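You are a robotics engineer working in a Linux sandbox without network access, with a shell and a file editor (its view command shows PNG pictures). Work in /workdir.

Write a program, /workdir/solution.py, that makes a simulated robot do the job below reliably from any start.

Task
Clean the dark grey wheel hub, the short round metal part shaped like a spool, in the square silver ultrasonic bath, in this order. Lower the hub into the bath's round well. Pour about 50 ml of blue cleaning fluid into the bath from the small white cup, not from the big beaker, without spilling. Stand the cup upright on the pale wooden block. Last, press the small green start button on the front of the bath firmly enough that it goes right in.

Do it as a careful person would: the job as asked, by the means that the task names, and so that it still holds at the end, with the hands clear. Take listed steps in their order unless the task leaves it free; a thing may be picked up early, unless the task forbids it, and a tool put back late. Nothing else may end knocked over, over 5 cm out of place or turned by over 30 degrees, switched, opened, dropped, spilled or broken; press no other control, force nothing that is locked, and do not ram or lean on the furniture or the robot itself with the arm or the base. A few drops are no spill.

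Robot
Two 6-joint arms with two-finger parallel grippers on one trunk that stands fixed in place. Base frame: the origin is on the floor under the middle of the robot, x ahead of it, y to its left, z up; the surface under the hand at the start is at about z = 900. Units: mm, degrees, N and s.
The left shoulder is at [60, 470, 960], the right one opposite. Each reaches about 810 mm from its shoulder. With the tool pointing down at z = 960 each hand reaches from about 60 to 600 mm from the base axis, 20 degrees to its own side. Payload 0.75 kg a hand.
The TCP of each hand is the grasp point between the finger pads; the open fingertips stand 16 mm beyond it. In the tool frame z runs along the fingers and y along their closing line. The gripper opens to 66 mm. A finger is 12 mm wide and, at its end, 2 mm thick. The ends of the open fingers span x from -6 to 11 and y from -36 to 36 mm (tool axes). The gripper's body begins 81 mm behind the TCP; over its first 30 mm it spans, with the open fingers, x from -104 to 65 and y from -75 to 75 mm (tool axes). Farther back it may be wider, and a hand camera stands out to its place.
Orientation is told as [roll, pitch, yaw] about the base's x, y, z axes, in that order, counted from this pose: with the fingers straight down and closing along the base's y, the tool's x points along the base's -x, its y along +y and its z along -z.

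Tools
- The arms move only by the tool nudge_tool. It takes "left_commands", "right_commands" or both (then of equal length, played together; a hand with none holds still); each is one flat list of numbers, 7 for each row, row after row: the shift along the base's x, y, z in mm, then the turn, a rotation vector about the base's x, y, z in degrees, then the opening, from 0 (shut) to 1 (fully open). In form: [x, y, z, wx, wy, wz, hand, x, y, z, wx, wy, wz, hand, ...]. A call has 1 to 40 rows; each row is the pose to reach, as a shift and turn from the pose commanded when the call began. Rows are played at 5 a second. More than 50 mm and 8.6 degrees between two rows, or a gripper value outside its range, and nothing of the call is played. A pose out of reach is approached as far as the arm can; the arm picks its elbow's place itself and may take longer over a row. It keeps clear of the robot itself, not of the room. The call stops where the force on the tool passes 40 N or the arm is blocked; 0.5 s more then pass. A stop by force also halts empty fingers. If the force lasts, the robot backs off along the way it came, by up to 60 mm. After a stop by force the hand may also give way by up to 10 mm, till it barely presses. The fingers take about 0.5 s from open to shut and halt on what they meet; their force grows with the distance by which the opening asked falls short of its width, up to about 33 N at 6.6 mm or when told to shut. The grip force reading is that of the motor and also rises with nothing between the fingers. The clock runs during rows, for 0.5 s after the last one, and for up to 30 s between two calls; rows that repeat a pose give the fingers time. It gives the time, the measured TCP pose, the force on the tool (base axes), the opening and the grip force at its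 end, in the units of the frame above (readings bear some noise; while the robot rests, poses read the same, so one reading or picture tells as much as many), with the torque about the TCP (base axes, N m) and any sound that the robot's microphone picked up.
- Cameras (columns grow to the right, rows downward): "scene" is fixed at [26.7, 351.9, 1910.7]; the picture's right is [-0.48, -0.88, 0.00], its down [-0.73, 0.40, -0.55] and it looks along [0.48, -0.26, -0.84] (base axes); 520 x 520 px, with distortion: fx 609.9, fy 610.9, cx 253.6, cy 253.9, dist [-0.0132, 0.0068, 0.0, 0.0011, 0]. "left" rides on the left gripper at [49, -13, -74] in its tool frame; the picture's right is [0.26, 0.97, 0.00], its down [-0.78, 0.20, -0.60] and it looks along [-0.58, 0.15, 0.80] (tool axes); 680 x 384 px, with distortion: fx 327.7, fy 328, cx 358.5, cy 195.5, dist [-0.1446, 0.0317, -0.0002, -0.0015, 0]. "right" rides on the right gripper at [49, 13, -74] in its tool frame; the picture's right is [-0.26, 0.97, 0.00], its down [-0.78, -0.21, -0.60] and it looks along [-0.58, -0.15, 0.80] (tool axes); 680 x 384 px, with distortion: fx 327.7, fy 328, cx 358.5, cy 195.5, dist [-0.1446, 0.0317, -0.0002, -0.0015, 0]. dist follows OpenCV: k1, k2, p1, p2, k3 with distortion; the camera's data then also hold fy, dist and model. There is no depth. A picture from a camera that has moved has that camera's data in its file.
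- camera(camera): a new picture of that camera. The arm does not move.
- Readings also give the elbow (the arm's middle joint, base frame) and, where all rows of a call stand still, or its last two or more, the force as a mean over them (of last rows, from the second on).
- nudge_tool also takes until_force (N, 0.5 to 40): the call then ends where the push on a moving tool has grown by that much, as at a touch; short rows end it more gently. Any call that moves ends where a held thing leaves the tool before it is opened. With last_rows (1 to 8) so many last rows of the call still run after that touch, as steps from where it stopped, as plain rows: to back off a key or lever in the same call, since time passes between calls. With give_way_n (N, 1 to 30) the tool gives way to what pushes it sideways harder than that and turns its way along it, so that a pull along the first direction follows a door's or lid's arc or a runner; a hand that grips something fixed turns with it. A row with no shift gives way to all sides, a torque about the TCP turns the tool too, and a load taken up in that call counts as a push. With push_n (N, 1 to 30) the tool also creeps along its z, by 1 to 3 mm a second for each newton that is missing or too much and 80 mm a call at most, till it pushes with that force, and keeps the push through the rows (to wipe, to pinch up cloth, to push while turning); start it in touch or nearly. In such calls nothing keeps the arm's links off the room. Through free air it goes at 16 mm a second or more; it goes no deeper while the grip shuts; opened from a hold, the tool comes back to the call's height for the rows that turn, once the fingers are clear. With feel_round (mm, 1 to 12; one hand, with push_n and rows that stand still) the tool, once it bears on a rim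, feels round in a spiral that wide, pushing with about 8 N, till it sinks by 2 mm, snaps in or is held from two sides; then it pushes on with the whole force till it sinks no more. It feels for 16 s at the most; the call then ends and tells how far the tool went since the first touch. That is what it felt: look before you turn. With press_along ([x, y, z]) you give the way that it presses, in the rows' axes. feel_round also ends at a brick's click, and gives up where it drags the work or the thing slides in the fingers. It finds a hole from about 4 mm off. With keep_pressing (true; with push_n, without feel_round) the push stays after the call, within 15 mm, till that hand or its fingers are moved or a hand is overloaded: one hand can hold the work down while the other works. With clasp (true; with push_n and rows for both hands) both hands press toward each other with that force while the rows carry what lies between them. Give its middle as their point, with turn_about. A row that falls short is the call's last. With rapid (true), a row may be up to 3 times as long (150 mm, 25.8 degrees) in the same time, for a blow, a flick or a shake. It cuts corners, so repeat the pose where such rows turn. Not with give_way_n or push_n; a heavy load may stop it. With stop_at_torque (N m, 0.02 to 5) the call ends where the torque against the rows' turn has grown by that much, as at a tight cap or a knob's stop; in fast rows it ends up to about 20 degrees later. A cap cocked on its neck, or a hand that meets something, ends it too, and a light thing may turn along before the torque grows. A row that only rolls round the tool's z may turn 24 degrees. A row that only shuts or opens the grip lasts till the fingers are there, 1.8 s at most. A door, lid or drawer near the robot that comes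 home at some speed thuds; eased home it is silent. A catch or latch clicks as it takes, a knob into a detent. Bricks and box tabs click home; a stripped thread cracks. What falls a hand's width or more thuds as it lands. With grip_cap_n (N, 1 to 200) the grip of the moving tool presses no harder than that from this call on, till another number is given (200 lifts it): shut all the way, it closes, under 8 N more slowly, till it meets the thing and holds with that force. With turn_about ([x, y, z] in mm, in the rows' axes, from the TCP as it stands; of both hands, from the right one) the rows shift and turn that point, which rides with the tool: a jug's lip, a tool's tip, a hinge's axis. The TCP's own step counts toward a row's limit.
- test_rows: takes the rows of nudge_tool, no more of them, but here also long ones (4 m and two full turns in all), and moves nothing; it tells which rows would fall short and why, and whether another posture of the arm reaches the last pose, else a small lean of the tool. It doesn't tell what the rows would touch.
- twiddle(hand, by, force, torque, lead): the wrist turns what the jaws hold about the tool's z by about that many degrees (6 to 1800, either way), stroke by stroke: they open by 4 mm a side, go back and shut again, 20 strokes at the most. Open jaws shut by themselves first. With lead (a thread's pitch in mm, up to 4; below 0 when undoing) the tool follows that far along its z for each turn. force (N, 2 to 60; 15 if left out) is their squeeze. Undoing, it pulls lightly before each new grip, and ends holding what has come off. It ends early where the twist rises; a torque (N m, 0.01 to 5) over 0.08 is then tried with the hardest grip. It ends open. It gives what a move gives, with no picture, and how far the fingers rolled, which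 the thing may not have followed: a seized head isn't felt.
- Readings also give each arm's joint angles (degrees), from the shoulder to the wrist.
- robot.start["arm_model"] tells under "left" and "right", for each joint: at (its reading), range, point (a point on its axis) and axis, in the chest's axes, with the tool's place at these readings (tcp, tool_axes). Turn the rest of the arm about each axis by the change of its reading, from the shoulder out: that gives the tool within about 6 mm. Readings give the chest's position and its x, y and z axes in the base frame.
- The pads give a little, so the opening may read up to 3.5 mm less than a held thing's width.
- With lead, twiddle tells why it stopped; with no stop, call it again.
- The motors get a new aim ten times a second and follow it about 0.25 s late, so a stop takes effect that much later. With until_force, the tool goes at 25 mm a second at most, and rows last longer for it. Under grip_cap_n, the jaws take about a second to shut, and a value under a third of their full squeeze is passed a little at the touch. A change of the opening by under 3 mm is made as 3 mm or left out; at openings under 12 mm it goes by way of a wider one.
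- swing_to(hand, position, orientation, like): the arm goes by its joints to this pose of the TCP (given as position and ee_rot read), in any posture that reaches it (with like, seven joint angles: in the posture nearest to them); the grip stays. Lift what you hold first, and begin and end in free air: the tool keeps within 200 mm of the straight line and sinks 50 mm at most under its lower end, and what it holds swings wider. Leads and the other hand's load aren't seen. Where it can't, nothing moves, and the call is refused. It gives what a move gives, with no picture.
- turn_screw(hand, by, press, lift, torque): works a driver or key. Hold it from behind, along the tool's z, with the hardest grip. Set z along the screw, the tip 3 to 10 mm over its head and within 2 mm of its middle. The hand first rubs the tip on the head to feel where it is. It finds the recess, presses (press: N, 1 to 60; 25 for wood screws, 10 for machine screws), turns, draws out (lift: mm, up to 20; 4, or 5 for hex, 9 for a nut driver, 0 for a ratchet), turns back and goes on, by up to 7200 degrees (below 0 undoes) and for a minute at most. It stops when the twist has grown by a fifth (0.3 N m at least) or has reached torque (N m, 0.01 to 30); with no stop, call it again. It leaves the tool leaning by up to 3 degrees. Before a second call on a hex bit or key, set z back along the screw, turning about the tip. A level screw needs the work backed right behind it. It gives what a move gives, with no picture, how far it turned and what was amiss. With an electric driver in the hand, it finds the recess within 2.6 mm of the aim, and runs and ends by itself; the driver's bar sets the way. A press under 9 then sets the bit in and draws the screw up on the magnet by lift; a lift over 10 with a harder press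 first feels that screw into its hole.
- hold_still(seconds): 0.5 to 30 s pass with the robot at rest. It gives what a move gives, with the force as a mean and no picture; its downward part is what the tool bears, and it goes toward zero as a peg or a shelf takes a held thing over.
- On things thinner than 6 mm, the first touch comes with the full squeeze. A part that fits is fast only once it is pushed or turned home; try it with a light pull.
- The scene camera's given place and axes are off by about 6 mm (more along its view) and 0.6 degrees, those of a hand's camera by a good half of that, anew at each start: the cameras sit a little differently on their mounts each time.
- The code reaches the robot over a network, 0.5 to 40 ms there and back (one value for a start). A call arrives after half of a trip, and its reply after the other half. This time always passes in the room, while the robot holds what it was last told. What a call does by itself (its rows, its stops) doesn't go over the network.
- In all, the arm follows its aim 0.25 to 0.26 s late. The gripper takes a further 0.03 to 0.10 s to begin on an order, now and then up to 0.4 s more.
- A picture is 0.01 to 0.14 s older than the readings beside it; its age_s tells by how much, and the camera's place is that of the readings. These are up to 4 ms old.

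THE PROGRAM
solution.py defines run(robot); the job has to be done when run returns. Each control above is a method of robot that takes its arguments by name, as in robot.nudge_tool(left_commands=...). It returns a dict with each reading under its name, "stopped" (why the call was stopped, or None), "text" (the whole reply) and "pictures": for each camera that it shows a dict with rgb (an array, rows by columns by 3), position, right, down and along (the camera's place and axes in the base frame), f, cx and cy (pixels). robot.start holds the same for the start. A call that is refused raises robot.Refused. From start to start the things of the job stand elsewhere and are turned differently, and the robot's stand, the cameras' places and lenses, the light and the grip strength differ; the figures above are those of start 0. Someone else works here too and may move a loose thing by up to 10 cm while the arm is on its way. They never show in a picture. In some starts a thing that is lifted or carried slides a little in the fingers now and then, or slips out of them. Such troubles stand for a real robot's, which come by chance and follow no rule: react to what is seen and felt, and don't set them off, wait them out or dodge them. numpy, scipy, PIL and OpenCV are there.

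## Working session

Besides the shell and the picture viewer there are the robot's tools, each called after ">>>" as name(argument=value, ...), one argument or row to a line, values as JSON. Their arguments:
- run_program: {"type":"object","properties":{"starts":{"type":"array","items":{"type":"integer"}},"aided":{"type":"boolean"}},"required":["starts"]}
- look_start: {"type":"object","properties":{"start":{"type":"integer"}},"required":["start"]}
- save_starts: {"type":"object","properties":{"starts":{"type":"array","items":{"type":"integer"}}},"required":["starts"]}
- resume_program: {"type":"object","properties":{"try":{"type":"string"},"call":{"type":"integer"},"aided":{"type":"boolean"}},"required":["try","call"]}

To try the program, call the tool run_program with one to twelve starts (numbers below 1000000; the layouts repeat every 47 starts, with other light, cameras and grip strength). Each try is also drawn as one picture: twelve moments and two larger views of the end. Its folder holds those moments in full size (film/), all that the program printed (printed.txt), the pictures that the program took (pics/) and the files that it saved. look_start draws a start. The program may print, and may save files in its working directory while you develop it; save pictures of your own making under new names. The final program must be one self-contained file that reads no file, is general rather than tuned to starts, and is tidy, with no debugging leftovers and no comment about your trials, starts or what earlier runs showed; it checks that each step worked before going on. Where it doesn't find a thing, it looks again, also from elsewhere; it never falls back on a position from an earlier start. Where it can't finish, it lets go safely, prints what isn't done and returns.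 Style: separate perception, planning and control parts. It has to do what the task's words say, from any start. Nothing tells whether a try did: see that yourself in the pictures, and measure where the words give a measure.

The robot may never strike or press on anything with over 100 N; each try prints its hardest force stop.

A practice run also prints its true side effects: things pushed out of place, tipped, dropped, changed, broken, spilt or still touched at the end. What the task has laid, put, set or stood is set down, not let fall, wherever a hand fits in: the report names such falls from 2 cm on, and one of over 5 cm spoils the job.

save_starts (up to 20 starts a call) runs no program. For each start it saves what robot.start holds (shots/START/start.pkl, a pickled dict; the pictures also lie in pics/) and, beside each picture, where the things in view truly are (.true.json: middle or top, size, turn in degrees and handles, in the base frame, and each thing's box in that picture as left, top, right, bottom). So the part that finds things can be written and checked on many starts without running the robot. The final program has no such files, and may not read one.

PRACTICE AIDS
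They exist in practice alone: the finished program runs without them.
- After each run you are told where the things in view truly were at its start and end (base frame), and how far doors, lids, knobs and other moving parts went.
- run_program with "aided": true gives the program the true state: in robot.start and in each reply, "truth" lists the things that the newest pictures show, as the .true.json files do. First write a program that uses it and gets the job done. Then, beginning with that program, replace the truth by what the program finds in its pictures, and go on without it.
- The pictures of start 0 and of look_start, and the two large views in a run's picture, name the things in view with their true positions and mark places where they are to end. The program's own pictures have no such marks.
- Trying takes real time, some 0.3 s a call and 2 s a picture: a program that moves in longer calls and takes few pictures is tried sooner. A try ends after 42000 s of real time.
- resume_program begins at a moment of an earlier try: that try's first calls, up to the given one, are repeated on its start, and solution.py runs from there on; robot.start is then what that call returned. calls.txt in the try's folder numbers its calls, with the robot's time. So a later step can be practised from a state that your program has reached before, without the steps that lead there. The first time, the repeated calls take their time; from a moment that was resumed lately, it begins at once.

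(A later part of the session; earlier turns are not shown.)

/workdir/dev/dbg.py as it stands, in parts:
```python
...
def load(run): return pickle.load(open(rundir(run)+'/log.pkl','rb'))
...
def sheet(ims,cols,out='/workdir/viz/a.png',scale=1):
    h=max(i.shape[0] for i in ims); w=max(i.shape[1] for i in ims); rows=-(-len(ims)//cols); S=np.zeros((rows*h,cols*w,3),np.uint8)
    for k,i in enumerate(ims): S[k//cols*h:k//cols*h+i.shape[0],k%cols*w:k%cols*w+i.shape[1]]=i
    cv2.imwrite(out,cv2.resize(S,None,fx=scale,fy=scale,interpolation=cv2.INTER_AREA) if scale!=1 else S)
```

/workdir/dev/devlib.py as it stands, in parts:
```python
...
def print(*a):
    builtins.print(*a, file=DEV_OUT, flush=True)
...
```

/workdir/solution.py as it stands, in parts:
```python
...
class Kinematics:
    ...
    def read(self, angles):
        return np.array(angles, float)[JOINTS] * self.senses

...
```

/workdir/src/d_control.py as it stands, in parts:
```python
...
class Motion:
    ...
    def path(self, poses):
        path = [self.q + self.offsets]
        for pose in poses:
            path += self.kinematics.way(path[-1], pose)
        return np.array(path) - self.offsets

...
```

```bash
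cd /workdir && sed -n 420,617p src/e_job.py
```

```text
        arm.perform(self.release(HUB_OPENING + 4), free=False)
        arm.move(*way[-2:1:-1], way[0], pace=0.8, slack=20.0)
        arm.opening = FULL_OPENING
        if not self.sees_hub_in_well():
            raise Setback("the hub is not to be seen in the well")

    def sees_hub_in_well(self):
        """Looks for the hub standing in the well and, failing that, from above for it lying there."""
        floor = self.things[BATH].upright().shifted(WELL_FLOOR_Z * UP)
        if length(self.things.setdefault(HUB, floor).at - floor.at) > BATH_HALF:
            return False
        if any(self.visit(HUB, distance, side, floor.at[2]) for distance, side in ((240, self.side), (260, 0))):
            return length(self.things[HUB].at - floor.at) < WELL_FLOOR_RADIUS
        self.survey([HUB])
        lying = HUB not in self.things and new_in_well(self.surveys[0], self.surveys[-1], self.things[BATH])
        if lying:
            self.things[HUB] = lying.shifted((2 * HUB_RADIUS - HUB_TOP_Z) * UP)
        return bool(lying)

    def take_cup(self):
        arm, things = self.arm, self.things
        self.find(BLOCK, 220, self.side)
        self.watch.note(BLOCK)
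        self.find(BATH, 260, self.side)
        self.watch.note(BATH)
        self.find(CUP, 200, self.side)
        heading, self.side = required(plan_cup_grip(self.kinematics, things, self.side), "reach the cup")
        grip = cup_grip(heading)
        required(plan_ending(self.kinematics, things, grip, self.side), "reach the block and the button")
        arm.travel(backed(on(things[CUP], grip), 20, 70), TRAVEL_Z, within=3.0)
        self.confirm(CUP)
        for back, up, within in ((50, 20, 2.0), (30, 0, 1.2), (0, 0, 1.2)):
            arm.move(backed(on(things[CUP], grip), back, up), within=within, pace=0.5)
            self.confirm(CUP)
            print("  off", (backed(on(things[CUP], grip), back, up).local(arm.tool.at)).round(1))  # DEV
        arm.grip(CUP_FORCE)
        self.lift(CUP, 2 * CUP_FOOT_RADIUS + 2)

    def check_swing(self):
        if self.grip.lean - cup_grip(0.0).lean > MOST_CUP_SWING:
            raise Setback("the cup sits badly in the fingers")

    def gauge(self):
        """Measures the fluid in the held cup."""
        view = self.check_grip()
        self.volume = required(measure_fluid(view, self.arm.tool @ self.grip.inverse()), "see the fluid")
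        print("  fluid", round(self.volume, 1), "cup lean", round((self.arm.tool @ self.grip.inverse()).lean, 1), dev_true("cup", "tilt"))  # DEV

    def go_before(self, pour, pace):
        self.eyes.recall(BATH)
        self.arm.travel(required(before_pour(self.kinematics, pour), "hold the cup over the well"), TRAVEL_Z, pace=pace)

    def aim_pour(self):
        """Brings the cup over the well; gives the pour."""
        for _ in range(3):
            first, last = tilt_keeping(self.volume), tilt_leaving((self.full or self.volume) - DOSE)
            tilts = [first - POUR_MARGIN, first - 3, (first + last) / 2, last + 1]
            pour = required(plan_pour(self.kinematics, self.things, self.grip, self.side, tilts), "pour into the well")
            self.go_before(pour, pace=0.9)
            self.gauge()
            self.check_swing()
            slid = length(self.grip.at - pour.grip.at) + abs(self.grip.lean - pour.grip.lean)
            if not self.watch.moved(BATH, self.in_the_way()) and slid < 5:
                break
        self.plan_ending()
        return pour

    def plan_ending(self):
        """Plans beforehand what follows the pour, so that the filled bath is started without delay."""
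        self.watch.moved(BLOCK, self.in_the_way())
        self.ending = required(plan_ending(self.kinematics, self.things, self.grip, self.side), "reach the block and the button")

    def stand_poses(self):
        return stand_poses(self.kinematics, self.grip, self.ending.spot, self.ending.heading)

    def tip(self, pour):
        """Tips the cup till it keeps just what is to stay in it, rights it and carries it over the block."""
        arm = self.arm
        arm.move(replace(pour, grip=self.grip).tool(tilt_keeping(self.volume) - POUR_MARGIN), within=3.0, pace=0.5, slack=35.0)
        self.check_grip()
        print("  cup lean", round((self.arm.tool @ self.grip.inverse()).lean, 1), dev_true("cup", "tilt"))  # DEV
        if not self.stand_poses():
            self.plan_ending()
        pour, last = Pour(arm.tool, self.grip, self.side), tilt_leaving(self.full - DOSE)
        say("POUR t", arm.reply["t"], "V %.1f last %.1f" % (self.volume, last))  # DEV
        last = dev_last(tilt_keeping(self.volume) - POUR_MARGIN, last)  # DEV
        motion = Motion(arm).relax().roll(pour.tool(last), POUR_RATE).hold(3).roll(pour.tool(last - POUR_MARGIN), 50.0)
        over = self.stand_poses()[0]
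        lifted, bent = after_pour(self.kinematics, pour, min(arm.wary_bend + 3, self.kinematics.bend(over)))
        motion.straight(lifted, BRISK).hold(2).straight(bent, BRISK)
        self.eyes.recall(BLOCK)
        arm.move(*route(self.kinematics, motion.tool, over, TRAVEL_Z), pace=BRISK, slack=TRAVEL_SLACK, after=motion)

    def pour(self):
        self.take_cup()
        self.check_swing()
        self.gauge()
        dev_checkpoint(self, "pour")  # DEV
        pour = self.aim_pour()
        self.full = self.full or self.volume
        for _ in range(3):
            self.tip(pour)
            self.gauge()
            say("LEFT %.1f poured %.1f" % (self.volume, self.full - self.volume), "t", self.arm.reply["t"])  # DEV
            if DEV_DRY: return  # DEV
            if self.full - self.volume > DOSE - DOSE_SHORTFALL or self.volume < 5:
                return
            self.go_before(replace(pour, grip=self.grip), pace=2.0)
            if self.watch.moved(BATH, self.in_the_way()):
                pour = self.aim_pour()
        raise Setback("too little has been poured")

    def stand_cup(self):
        arm, kinematics = self.arm, self.kinematics
        if not self.held:
            self.take_cup()
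        for _ in range(4):
            poses = not self.watch.moved(BLOCK, self.in_the_way()) and self.stand_poses()
            if poses and length((arm.tool.at - poses[0].at)[:2]) < 25:
                break
            self.plan_ending()
            self.eyes.recall(BLOCK)
            arm.travel(self.stand_poses()[0], TRAVEL_Z)
            self.check_grip()
        else:
            raise Setback("the cup does not come over the block")
        if not arm.lower(poses[1], pace=1.0):
            raise Setback("the block does not bear the cup")
        arm.move(withdrawn(kinematics, arm.tool), pace=1.5, slack=30.0, after=self.release(FULL_OPENING))
        self.eyes.recall(BATH)
        arm.travel(before_button(self.things[BATH].upright(), self.ending.press), TRAVEL_Z - 30, pace=BRISK)
        if not self.watch.sees_cup_on_block() and not (self.visit(CUP, 220, 0, BENCH_Z + BLOCK_HEIGHT)
                                                       and on_block(self.things[BLOCK], self.things[CUP])):
            raise Setback("the cup is not seen standing on the block")
        arm.clicked = False

    def press_button(self):
        arm, things, axes = self.arm, self.things, self.ending.press
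        if arm.clicked:
            return
        if BATH not in things:
            self.find(BATH, 400)
        for _ in range(3):
            ready = before_button(things[BATH].upright(), axes)
            if length(arm.tool.at - ready.at) > 25:
                arm.travel(ready, TRAVEL_Z)
            if not self.eyes.look(BATH, around=20.0):
                self.find(BATH, 400)
                axes = required(plan_press(self.kinematics, things)[1], "reach the button")
            elif length(arm.tool.at - before_button(things[BATH], axes).at) < 30:
                break
        else:
            raise Setback("the button is not to be seen")
        bath = things[BATH].shifted(PRESS_TRAIL * np.array([0.0, self.kinematics.flank, 1.0]))
        further = PRESS_STEP * bath.axes[:, 0]
        motion = Motion(arm).fingers(0.0, 1).through(press_pose(bath, axes, -14.0))
        arm.perform(motion.through(press_pose(bath, axes, PRESS_DEPTH), pace=0.6), free=False, grip_cap_n=200.0)
        for _ in range(3):
            say("PRESS", _, bath.local(arm.tool.at).round(1) - bath.local(press_pose(bath, axes).at).round(1), arm.clicked, arm.reply[arm.side + "_force"], "t", arm.reply["t"])  # DEV
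            if arm.clicked:
                break
            arm.perform(Motion(arm).push(further), free=False)
        back = before_button(bath, axes)
        arm.perform(Motion(arm).push(further).through(back, backed(back, 0, 70), pace=2.0))
        if not arm.clicked:
            raise Setback("the button has not clicked")

    def succeeds(self, action):
        try:
            action()
        except Exception as setback:  # whatever has gone wrong, the hand still has to let go safely
            print("Setback:", setback)
            say("SETBACK", self.arm.reply["t"], setback)  # DEV
            return False
        return True

    def attempt(self, step, tries):
        """Tries a step till it works; after a setback the hand lets go and draws back."""
        for _ in range(tries):
            if self.succeeds(step):
                return True
            if not any(self.succeeds(self.let_go) for _ in range(3)):
                break
        return False


def run(robot):
    job = Job(robot)
    steps = [("find the bath", job.look_round, 2), ("lower the hub into the well", job.lower_hub, 5),
             ("pour the fluid", job.pour, 5), ("stand the cup on the block", job.stand_cup, 2),
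             ("press the start button", job.press_button, 3)]
    for done, (_, step, tries) in enumerate(steps):
        if not job.attempt(step, tries):
            print("Not done:", "; ".join(name for name, _, _ in steps[done:]))
            say("NOT DONE", steps[done][0])  # DEV
            return
    print("Done: hub in the well, %.0f ml poured, cup on the block, start button pressed." % (job.full - job.volume))
    say("DONE t", job.arm.reply["t"])  # DEV
```

```bash
cd /workdir && cat > /tmp/sheet.py <<'E'
import sys,glob,os
from PIL import Image, ImageDraw
d=sys.argv[1]; lo,hi=int(sys.argv[2]),int(sys.argv[3]); cams=sys.argv[4].split(',') if len(sys.argv)>4 else ['left']
fs=[f for f in sorted(glob.glob(d+'/pics/*.png')) if lo<=int(os.path.basename(f)[:3])<=hi and any(c in os.path.basename(f) for c in cams)]
W,H=453,256; n=3; rows=-(-len(fs)//n)
S=Image.new('RGB',(W*n,H*rows))
for k,f in enumerate(fs):
    im=Image.open(f).convert('RGB'); im.thumbnail((W,H)); ImageDraw.Draw(im).text((4,4),os.path.basename(f),fill=(255,255,0)); S.paste(im,(k%n*W,k//n*H))
S.save('/tmp/sheet.png'); print(len(fs))
E
python3 /tmp/sheet.py runs/054_start5003 86 111 left,right
```

```text
12
```

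View /tmp/sheet.png

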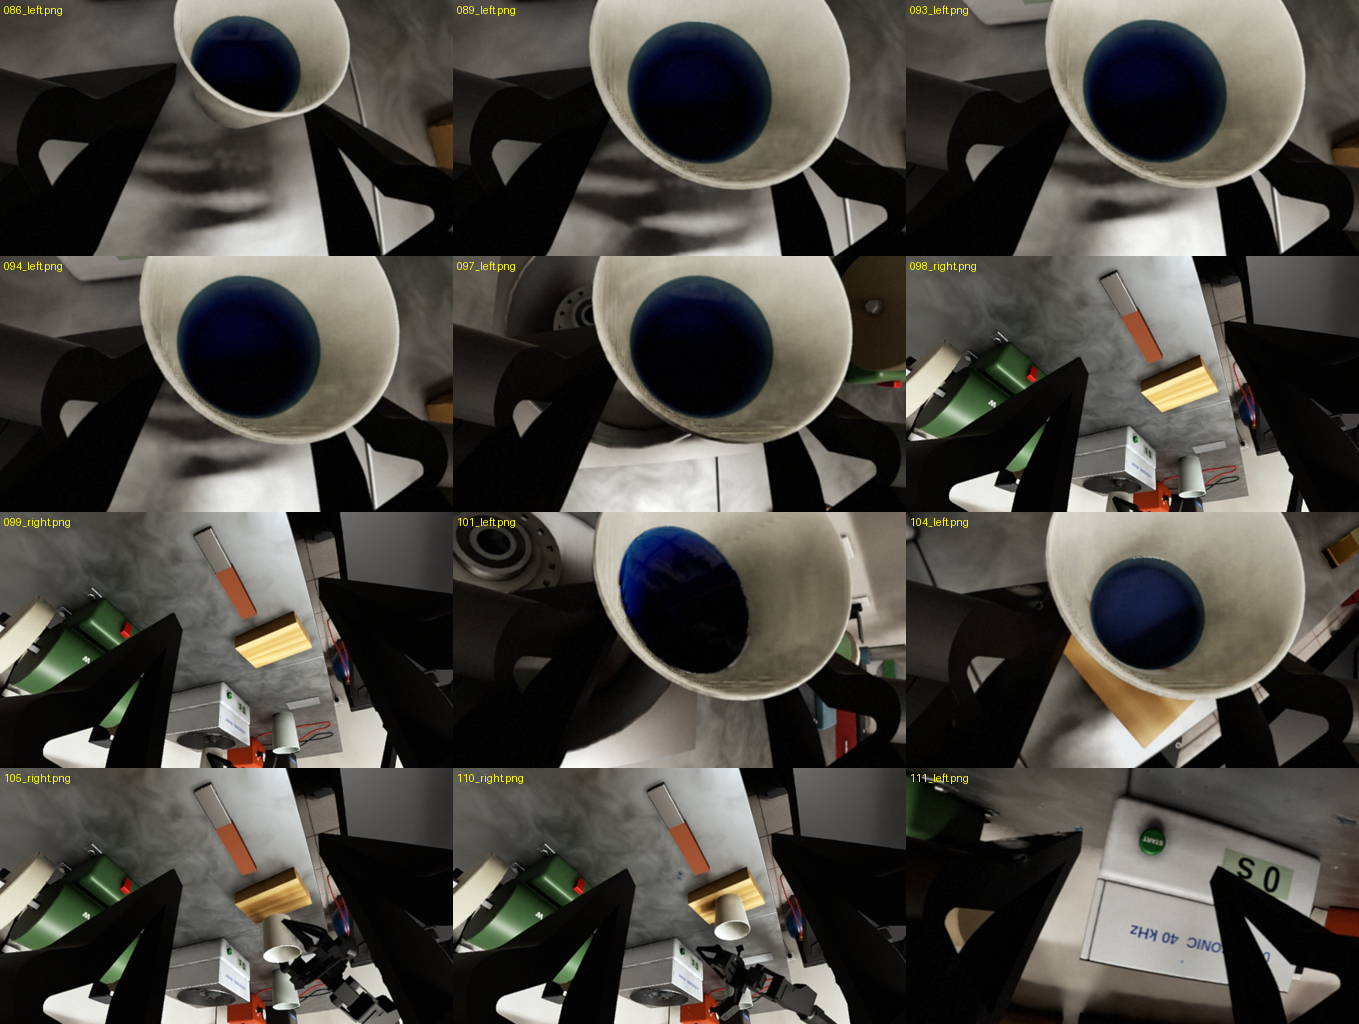

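View /workdir/runs/054_start5038/film.png

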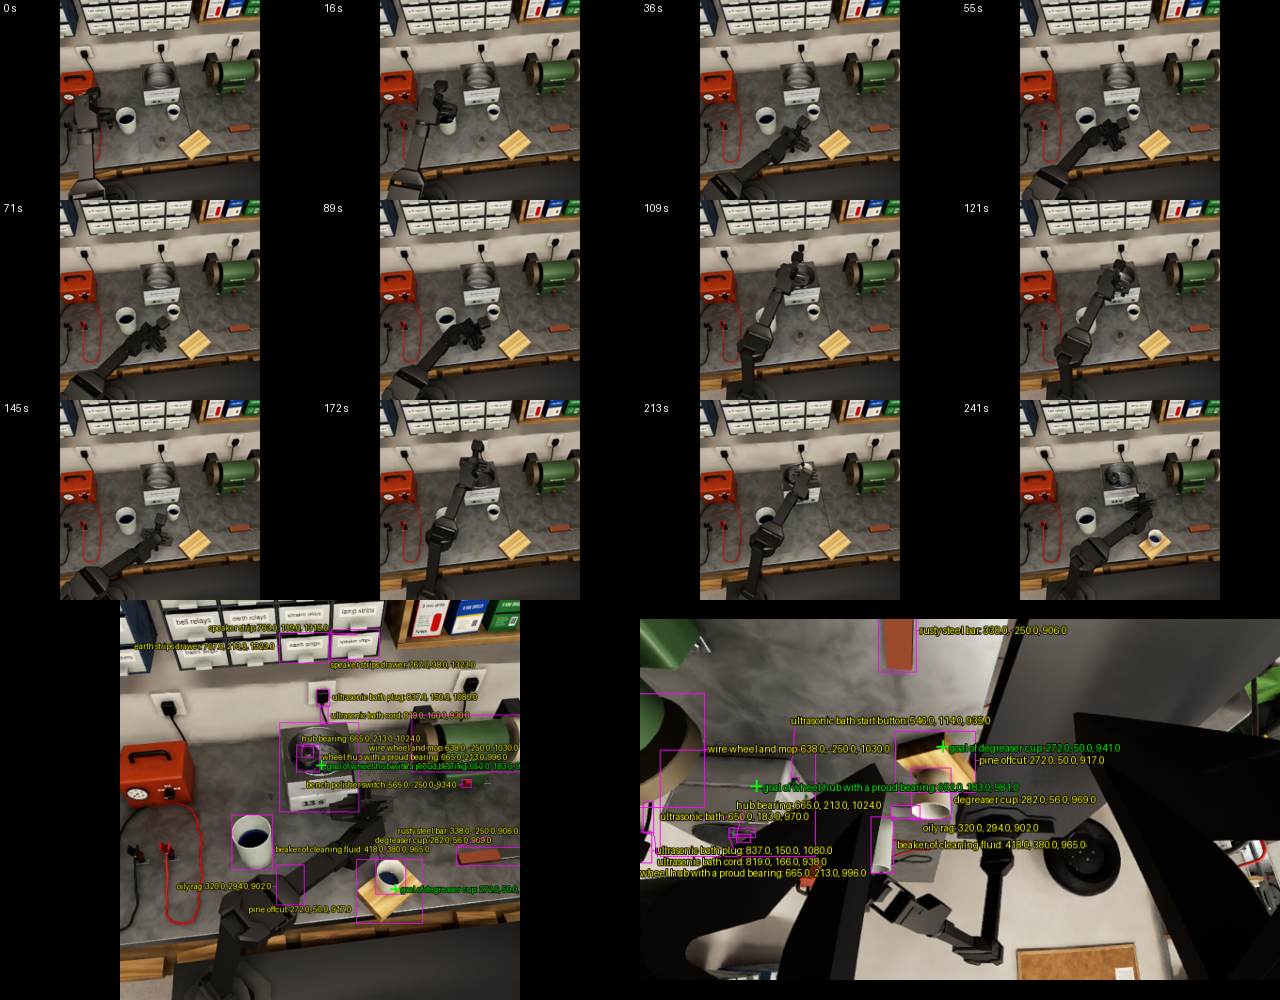

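View /workdir/runs/054_start5066/film.png

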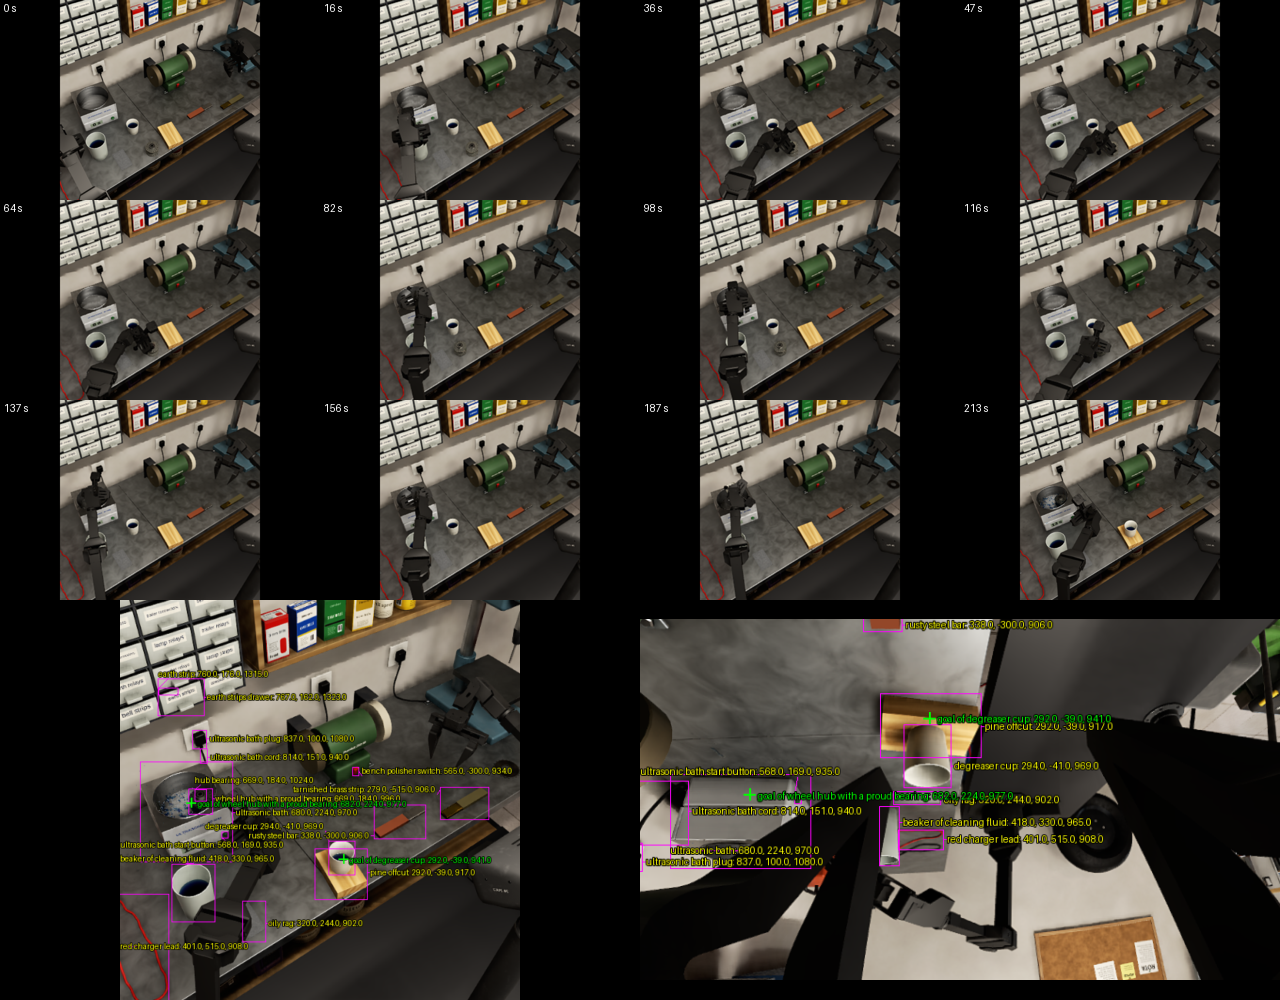

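```bash
cd /workdir && ls runs/054_start5066/film && python3 - <<'E'
import glob,os
from PIL import Image, ImageDraw
ds=sorted(glob.glob('runs/054_start*'))
S=Image.new('RGB',(4*400,3*400))
for k,d in enumerate(ds):
    fs=sorted(f for f in glob.glob(d+'/film/*') if f.endswith(('.png','.jpg')))
    sc=[f for f in fs if Image.open(f).size[0]==Image.open(f).size[1]]
    im=Image.open(sc[-1]).convert('RGB').resize((400,400),Image.LANCZOS); ImageDraw.Draw(im).text((4,4),d[-4:]+' '+os.path.basename(sc[-1]),fill=(255,255,0)); S.paste(im,(k%4*400,k//4*400))
S.save('/tmp/ends.png')
import json
for d in ('runs/054_start5038','runs/054_start5066'):
    print(d,[ (os.path.basename(f)[:-5], round(json.load(open(f))['position'][2])) for f in sorted(glob.glob(d+'/pics/*_left.json'))][:34])
E
```

```text
00_0s.png
01_16s.png
02_36s.png
03_47s.png
04_64s.png
05_82s.png
06_98s.png
07_116s.png
08_137s.png
09_156s.png
10_187s.png
11_213s.pngTraceback (most recent call last):
  File "<stdin>", line 8, in <module>
IndexError: list index out of range
```

View /tmp/ends.png

```text
The path /tmp/ends.png does not exist. Please provide a valid path.
```

```bash
cd /workdir && python3 - <<'E'
import glob,os
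from PIL import Image, ImageDraw
ds=sorted(glob.glob('runs/054_start*'))
S=Image.new('RGB',(4*420,3*420))
for k,d in enumerate(ds):
    f=sorted(glob.glob(d+'/film/*.png'))[-1]
    im=Image.open(f).convert('RGB'); w,h=im.size
    if k==0: print(w,h)
    im=im.crop(((w-h)//2,0,(w+h)//2,h)).resize((420,420),Image.LANCZOS); ImageDraw.Draw(im).text((4,4),d[-4:]+' '+os.path.basename(f),fill=(255,255,0)); S.paste(im,(k%4*420,k//4*420))
S.save('/tmp/ends.png')
import json
for d in ('runs/054_start5038','runs/054_start5066'):
    print(d,[ (os.path.basename(f)[:3], round(json.load(open(f))['position'][2])) for f in sorted(glob.glob(d+'/pics/*_left.json'))][:40])
E
```

```text
640 400
runs/054_start5038 [('000', 1233), ('005', 1240), ('007', 1228), ('012', 1168), ('016', 1124), ('017', 1124), ('019', 1046), ('022', 1009), ('026', 994), ('030', 1011), ('034', 995), ('038', 1010), ('041', 994), ('045', 1020), ('047', 1027), ('049', 1027), ('056', 1163), ('059', 1126), ('060', 1126), ('063', 1047), ('068', 1008), ('071', 995), ('075', 1010), ('081', 995), ('086', 1010), ('089', 994), ('093', 1020), ('099', 1210), ('102', 1173), ('107', 1161), ('111', 1128), ('112', 1128), ('116', 1045), ('118', 1008), ('121', 995), ('125', 1011), ('129', 995), ('133', 1011), ('136', 994), ('140', 1020)]
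runs/054_start5066 [('000', 1233), ('005', 1233), ('007', 1222), ('012', 1163), ('016', 1120), ('017', 1120), ('019', 1168), ('022', 1119), ('024', 1049), ('028', 1008), ('032', 997), ('037', 1012), ('045', 999), ('050', 998), ('054', 998), ('059', 1011), ('067', 997), ('071', 1022), ('078', 1220), ('080', 1169), ('086', 1154), ('090', 1120), ('091', 1120), ('093', 1050), ('101', 1011), ('107', 998), ('111', 1027), ('113', 1027), ('116', 1163), ('120', 1075), ('125', 1224), ('127', 1137), ('131', 1229), ('134', 1141), ('136', 1102), ('143', 1074), ('146', 1038), ('150', 1017), ('154', 1040), ('155', 1040)]
```

View /tmp/ends.png

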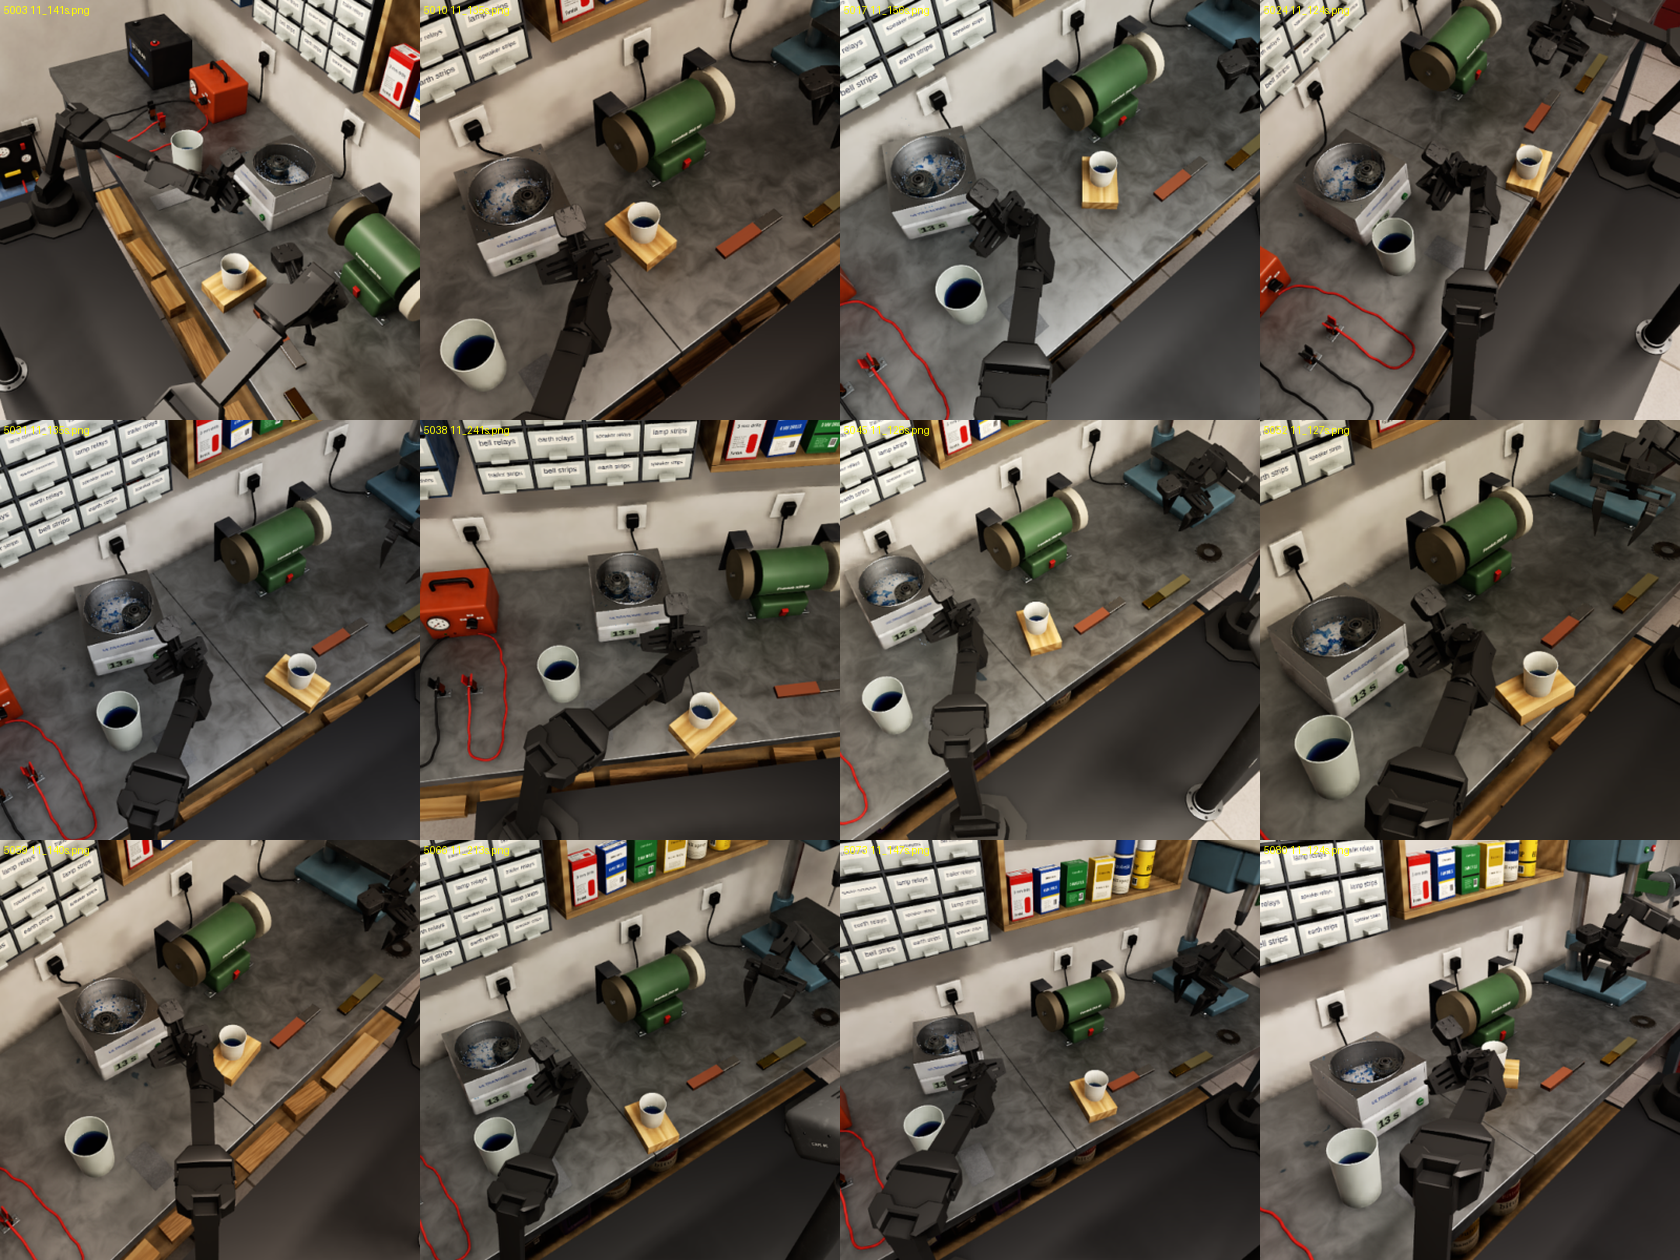

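```bash
cd /workdir && cmp solution.py runs/054_start5080/solution.py && echo same && python3 - <<'E'
import ast,re,tokenize,collections
src=open('solution.py').read(); tree=ast.parse(src)
words=collections.Counter(re.findall(r'[A-Za-z_]\w*',src))
names=set()
for n in ast.walk(tree):
    if isinstance(n,(ast.FunctionDef,ast.ClassDef)): names.add(n.name)
for n in tree.body:
    if isinstance(n,ast.Assign):
        for t in n.targets:
            names|={x.id for x in ast.walk(t) if isinstance(x,ast.Name)}
print('unused:',[n for n in names if words[n]<2 and not n.startswith('__')])
print('imports:',[ast.unparse(n) for n in tree.body if isinstance(n,(ast.Import,ast.ImportFrom))])
print('prints:',[l.strip() for l in src.splitlines() if 'print(' in l])
for t in tokenize.generate_tokens(open('solution.py').readline):
    if t.type==tokenize.COMMENT and not t.string.startswith('# ---'): print(t.start[0],t.string)
E
grep -niE "trial|earlier|\bruns?\b|start [0-9]|debug|todo|sleep|hold_still" solution.py
```

```text
same
unused: []
imports: ['import itertools', 'import math', 'from dataclasses import dataclass, replace', 'import cv2', 'import numpy as np', 'from scipy.ndimage import map_coordinates', 'from scipy.spatial.transform import Rotation']
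prints: ['print("Setback:", setback)', 'print("Not done:", "; ".join(name for name, _, _ in steps[done:]))', 'print("Done: hub in the well, %.0f ml poured, cup on the block, start button pressed." % (job.full - job.volume))']
20 # Geometry
28 # of the hub
123 # Perception: pictures
126 # Colour mixes in which the inner side of an edge is the higher one.
193 # Perception: outlines
194 #
195 # An outline is an array with a row for each sample of a visible edge: the
196 # point, the edge's direction (inner side to the left, as seen) and the colour
197 # mix.  The functions take the camera's place in the thing's own frame, whose
198 # origin is the middle of its foot.
201 # a thing nearer than this to the hand's camera may lie in the hand's shade
398 # of a circle within its foot
399 # step of the search for it
400 # from 0 to 1, by what the outline does not tell
402 # turns after which it looks much the same
419 # Perception: finding and fitting
425 # share of the outline in view that has an edge under it
426 # share of the outline that the picture can show
427 # how far the pose may be off in each of its six freedoms
525 # bounds for a sighting's support
619 # Perception: the hand in its own camera
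624 # Corners of a finger in the tool frame, with y counted from its tip's inner face.
662 # Perception: the fluid in the cup
712 # Planning: the arm's kinematics
715 # the six of the seven told joints that move
716 # of the elbow
717 # below it, some degrees of the elbow hardly change the reach
737 # 1 for the left arm, -1 for the right
896 # Planning: clearance
899 # x and z of the lower front edge of the cabinets over the bench
901 # the fingers' rail
902 # the wrist
903 # the camera
904 # the bracket
961 # Planning: hand poses for the steps
966 # the bearing is not quite round; it is held best where it is narrowest
968 # beyond this reach machines of this height may stand on the bench
969 # heading against the arm's plane; without it the last joint is at its end
1164 # the tool before it rolls
1321 # Control: the arm
1324 # for each row, at a pace of 1
1327 # degrees by which a joint trails its command
1561 # Control: looking
1566 # how far from its last place a thing is sought in the same picture
1693 # Control: the steps of the job
1700 # mm of the bearing between the fingers
1701 # the button clicks early; one step more takes it right in
1702 # the soft arm lands about so much inward of and below its aim as it reaches out
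1703 # a cup that has swung farther in the fingers hangs loose and is taken anew
1704 # tilts of the hand
1723 # to which side of the arm's plane the hand swings when it holds the cup
1742 # Finding things
1801 # Taking and letting go
1851 # The steps
1875 # from so near, its two ends look alike
2119 # whatever has gone wrong, the hand still has to let go safely
842:        for stretched, run in itertools.groupby(np.minimum(path[1:, 2], path[:-1, 2]) < least_bend + self.crank):
843:            start, end = end, end + len(list(run))
1814:        """Keeps the place under the held thing, and how the fingers' closing line runs, in case it has to be set down."""
2134:def run(robot):
```

>>> run_program(
  starts=[4021],
  aided=true,
)

```text
start 4021: the program ran to its end; ended at 162 s after 102 calls; force stops 0; side effects: none; picture: runs/055_start4021/film.png
truly, at the start (base frame, mm): wheel hub with a proud bearing middle [369.0, 74.0, 922.0], turned 96.0 degrees; ultrasonic bath middle [708.0, 172.0, 970.0], turned -114.0 degrees; degreaser cup middle [501.0, 80.0, 935.0], turned -15.0 degrees; pine offcut middle [364.0, -85.0, 917.0], turned 97.0 degrees; ultrasonic bath start button middle [584.0, 156.0, 935.0], slid to -0.0 (shut 0.0, open 4.0); tarnished brass strip middle [329.0, -515.0, 906.0], turned 90.0 degrees; red charger clip middle [488.0, 560.0, 946.0], turned 90.0 degrees; red charger lead middle [451.0, 515.0, 908.0]; beaker of cleaning fluid middle [468.0, 330.0, 965.0], turned 90.0 degrees; rusty steel bar middle [388.0, -300.0, 906.0], turned -90.0 degrees; black charger clip middle [488.0, 640.0, 946.0], turned 90.0 degrees; oily rag middle [370.0, 244.0, 902.0], its own corners [[425.0, 217.0, 901.0], [423.0, 217.0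, 903.0], [315.0, 219.0, 903.0], [316.0, 219.0, 901.0]], 72% lying open; black charger lead middle [451.0, 685.0, 908.0]; greasy sprocket middle [360.0, -750.0, 901.0], turned 90.0 degrees; car charger dial middle [647.0, 558.0, 975.0], turned to 0.0 degrees (shut 0.0, open 140.0); bench polisher switch middle [615.0, -300.0, 934.0], turned to -14.0 degrees (shut -14.0, open 14.0)
truly, at the end (base frame, mm): wheel hub with a proud bearing middle [693.0, 192.0, 996.0], turned 134.0 degrees; ultrasonic bath middle [715.0, 169.0, 970.0], turned -112.0 degrees; degreaser cup middle [361.0, -89.0, 969.0], turned -42.0 degrees; pine offcut middle [364.0, -85.0, 917.0], turned 97.0 degrees; ultrasonic bath start button middle [593.0, 149.0, 935.0], slid to -0.0 (shut 0.0, open 4.0); hub bearing middle [693.0, 192.0, 1024.0], slid to 0.0 (shut 0.0, open 9.0); beaker of cleaning fluid middle [468.0, 330.0, 965.0], turned 90.0 degrees; oily rag middle [370.0, 244.0, 902.0], its own corners [[425.0, 217.0, 901.0], [423.0, 217.0, 903.0], [315.0, 219.0, 903.0], [316.0, 219.0, 901.0]], 72% lying open; rusty steel bar middle [388.0, -300.0, 906.0], turned -90.0 degrees; tarnished brass strip middle [329.0, -515.0, 906.0], turned 90.0 degrees; ultrasonic bath plug middle [887.0, 100.0, 1080.0], turned -90.0 degrees; ultrasonic bath cord middle [871.0, 103.0, 940.0]; red charger lead middle [451.0, 515.0, 908.0]; earth strips drawer middle [817.0, 162.0, 1323.0], slid to 0.0 (shut 0.0, open 115.0); car charger dial middle [647.0, 558.0, 975.0], turned to 0.0 degrees (shut 0.0, open 140.0); bell strips drawer middle [817.0, 278.0, 1323.0], slid to 0.0 (shut 0.0, open 115.0)
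truly, parts that move: ultrasonic bath start button slides from 0 (shut) to 4 (open) mm: -0 at the start, -0 to 4 on the way, -0 at the end; car charger dial turns from 0 (shut) to 140 (open) degrees: 0 at the start, 0 to 0 on the way, 0 at the end; bench polisher switch turns from -14 (shut) to 14 (open) degrees: -14 at the start, -14 to -14 on the way, -14 at the end; wire wheel and mop turns from 0 (shut) to 360 (open) degrees: 0 at the start, 0 to 0 on the way, 0 at the end; hub bearing slides from 0 (shut) to 9 (open) mm: 0 at the start, 0 to 0 on the way, 0 at the end; bell strips drawer slides from 0 (shut) to 115 (open) mm: 0 at the start, 0 to 0 on the way, 0 at the end; earth strips drawer slides from 0 (shut) to 115 (open) mm: 0 at the start, 0 to 0 on the way, 0 at the end; earth relays drawer slides from 0 (shut) to 115 (open) mm: 0 at the start, 0 to 0 on the way, 0 at the end
Setback: the hub is no longer where it was
Done: hub in the well, 50 ml poured, cup on the block, start button pressed.
```

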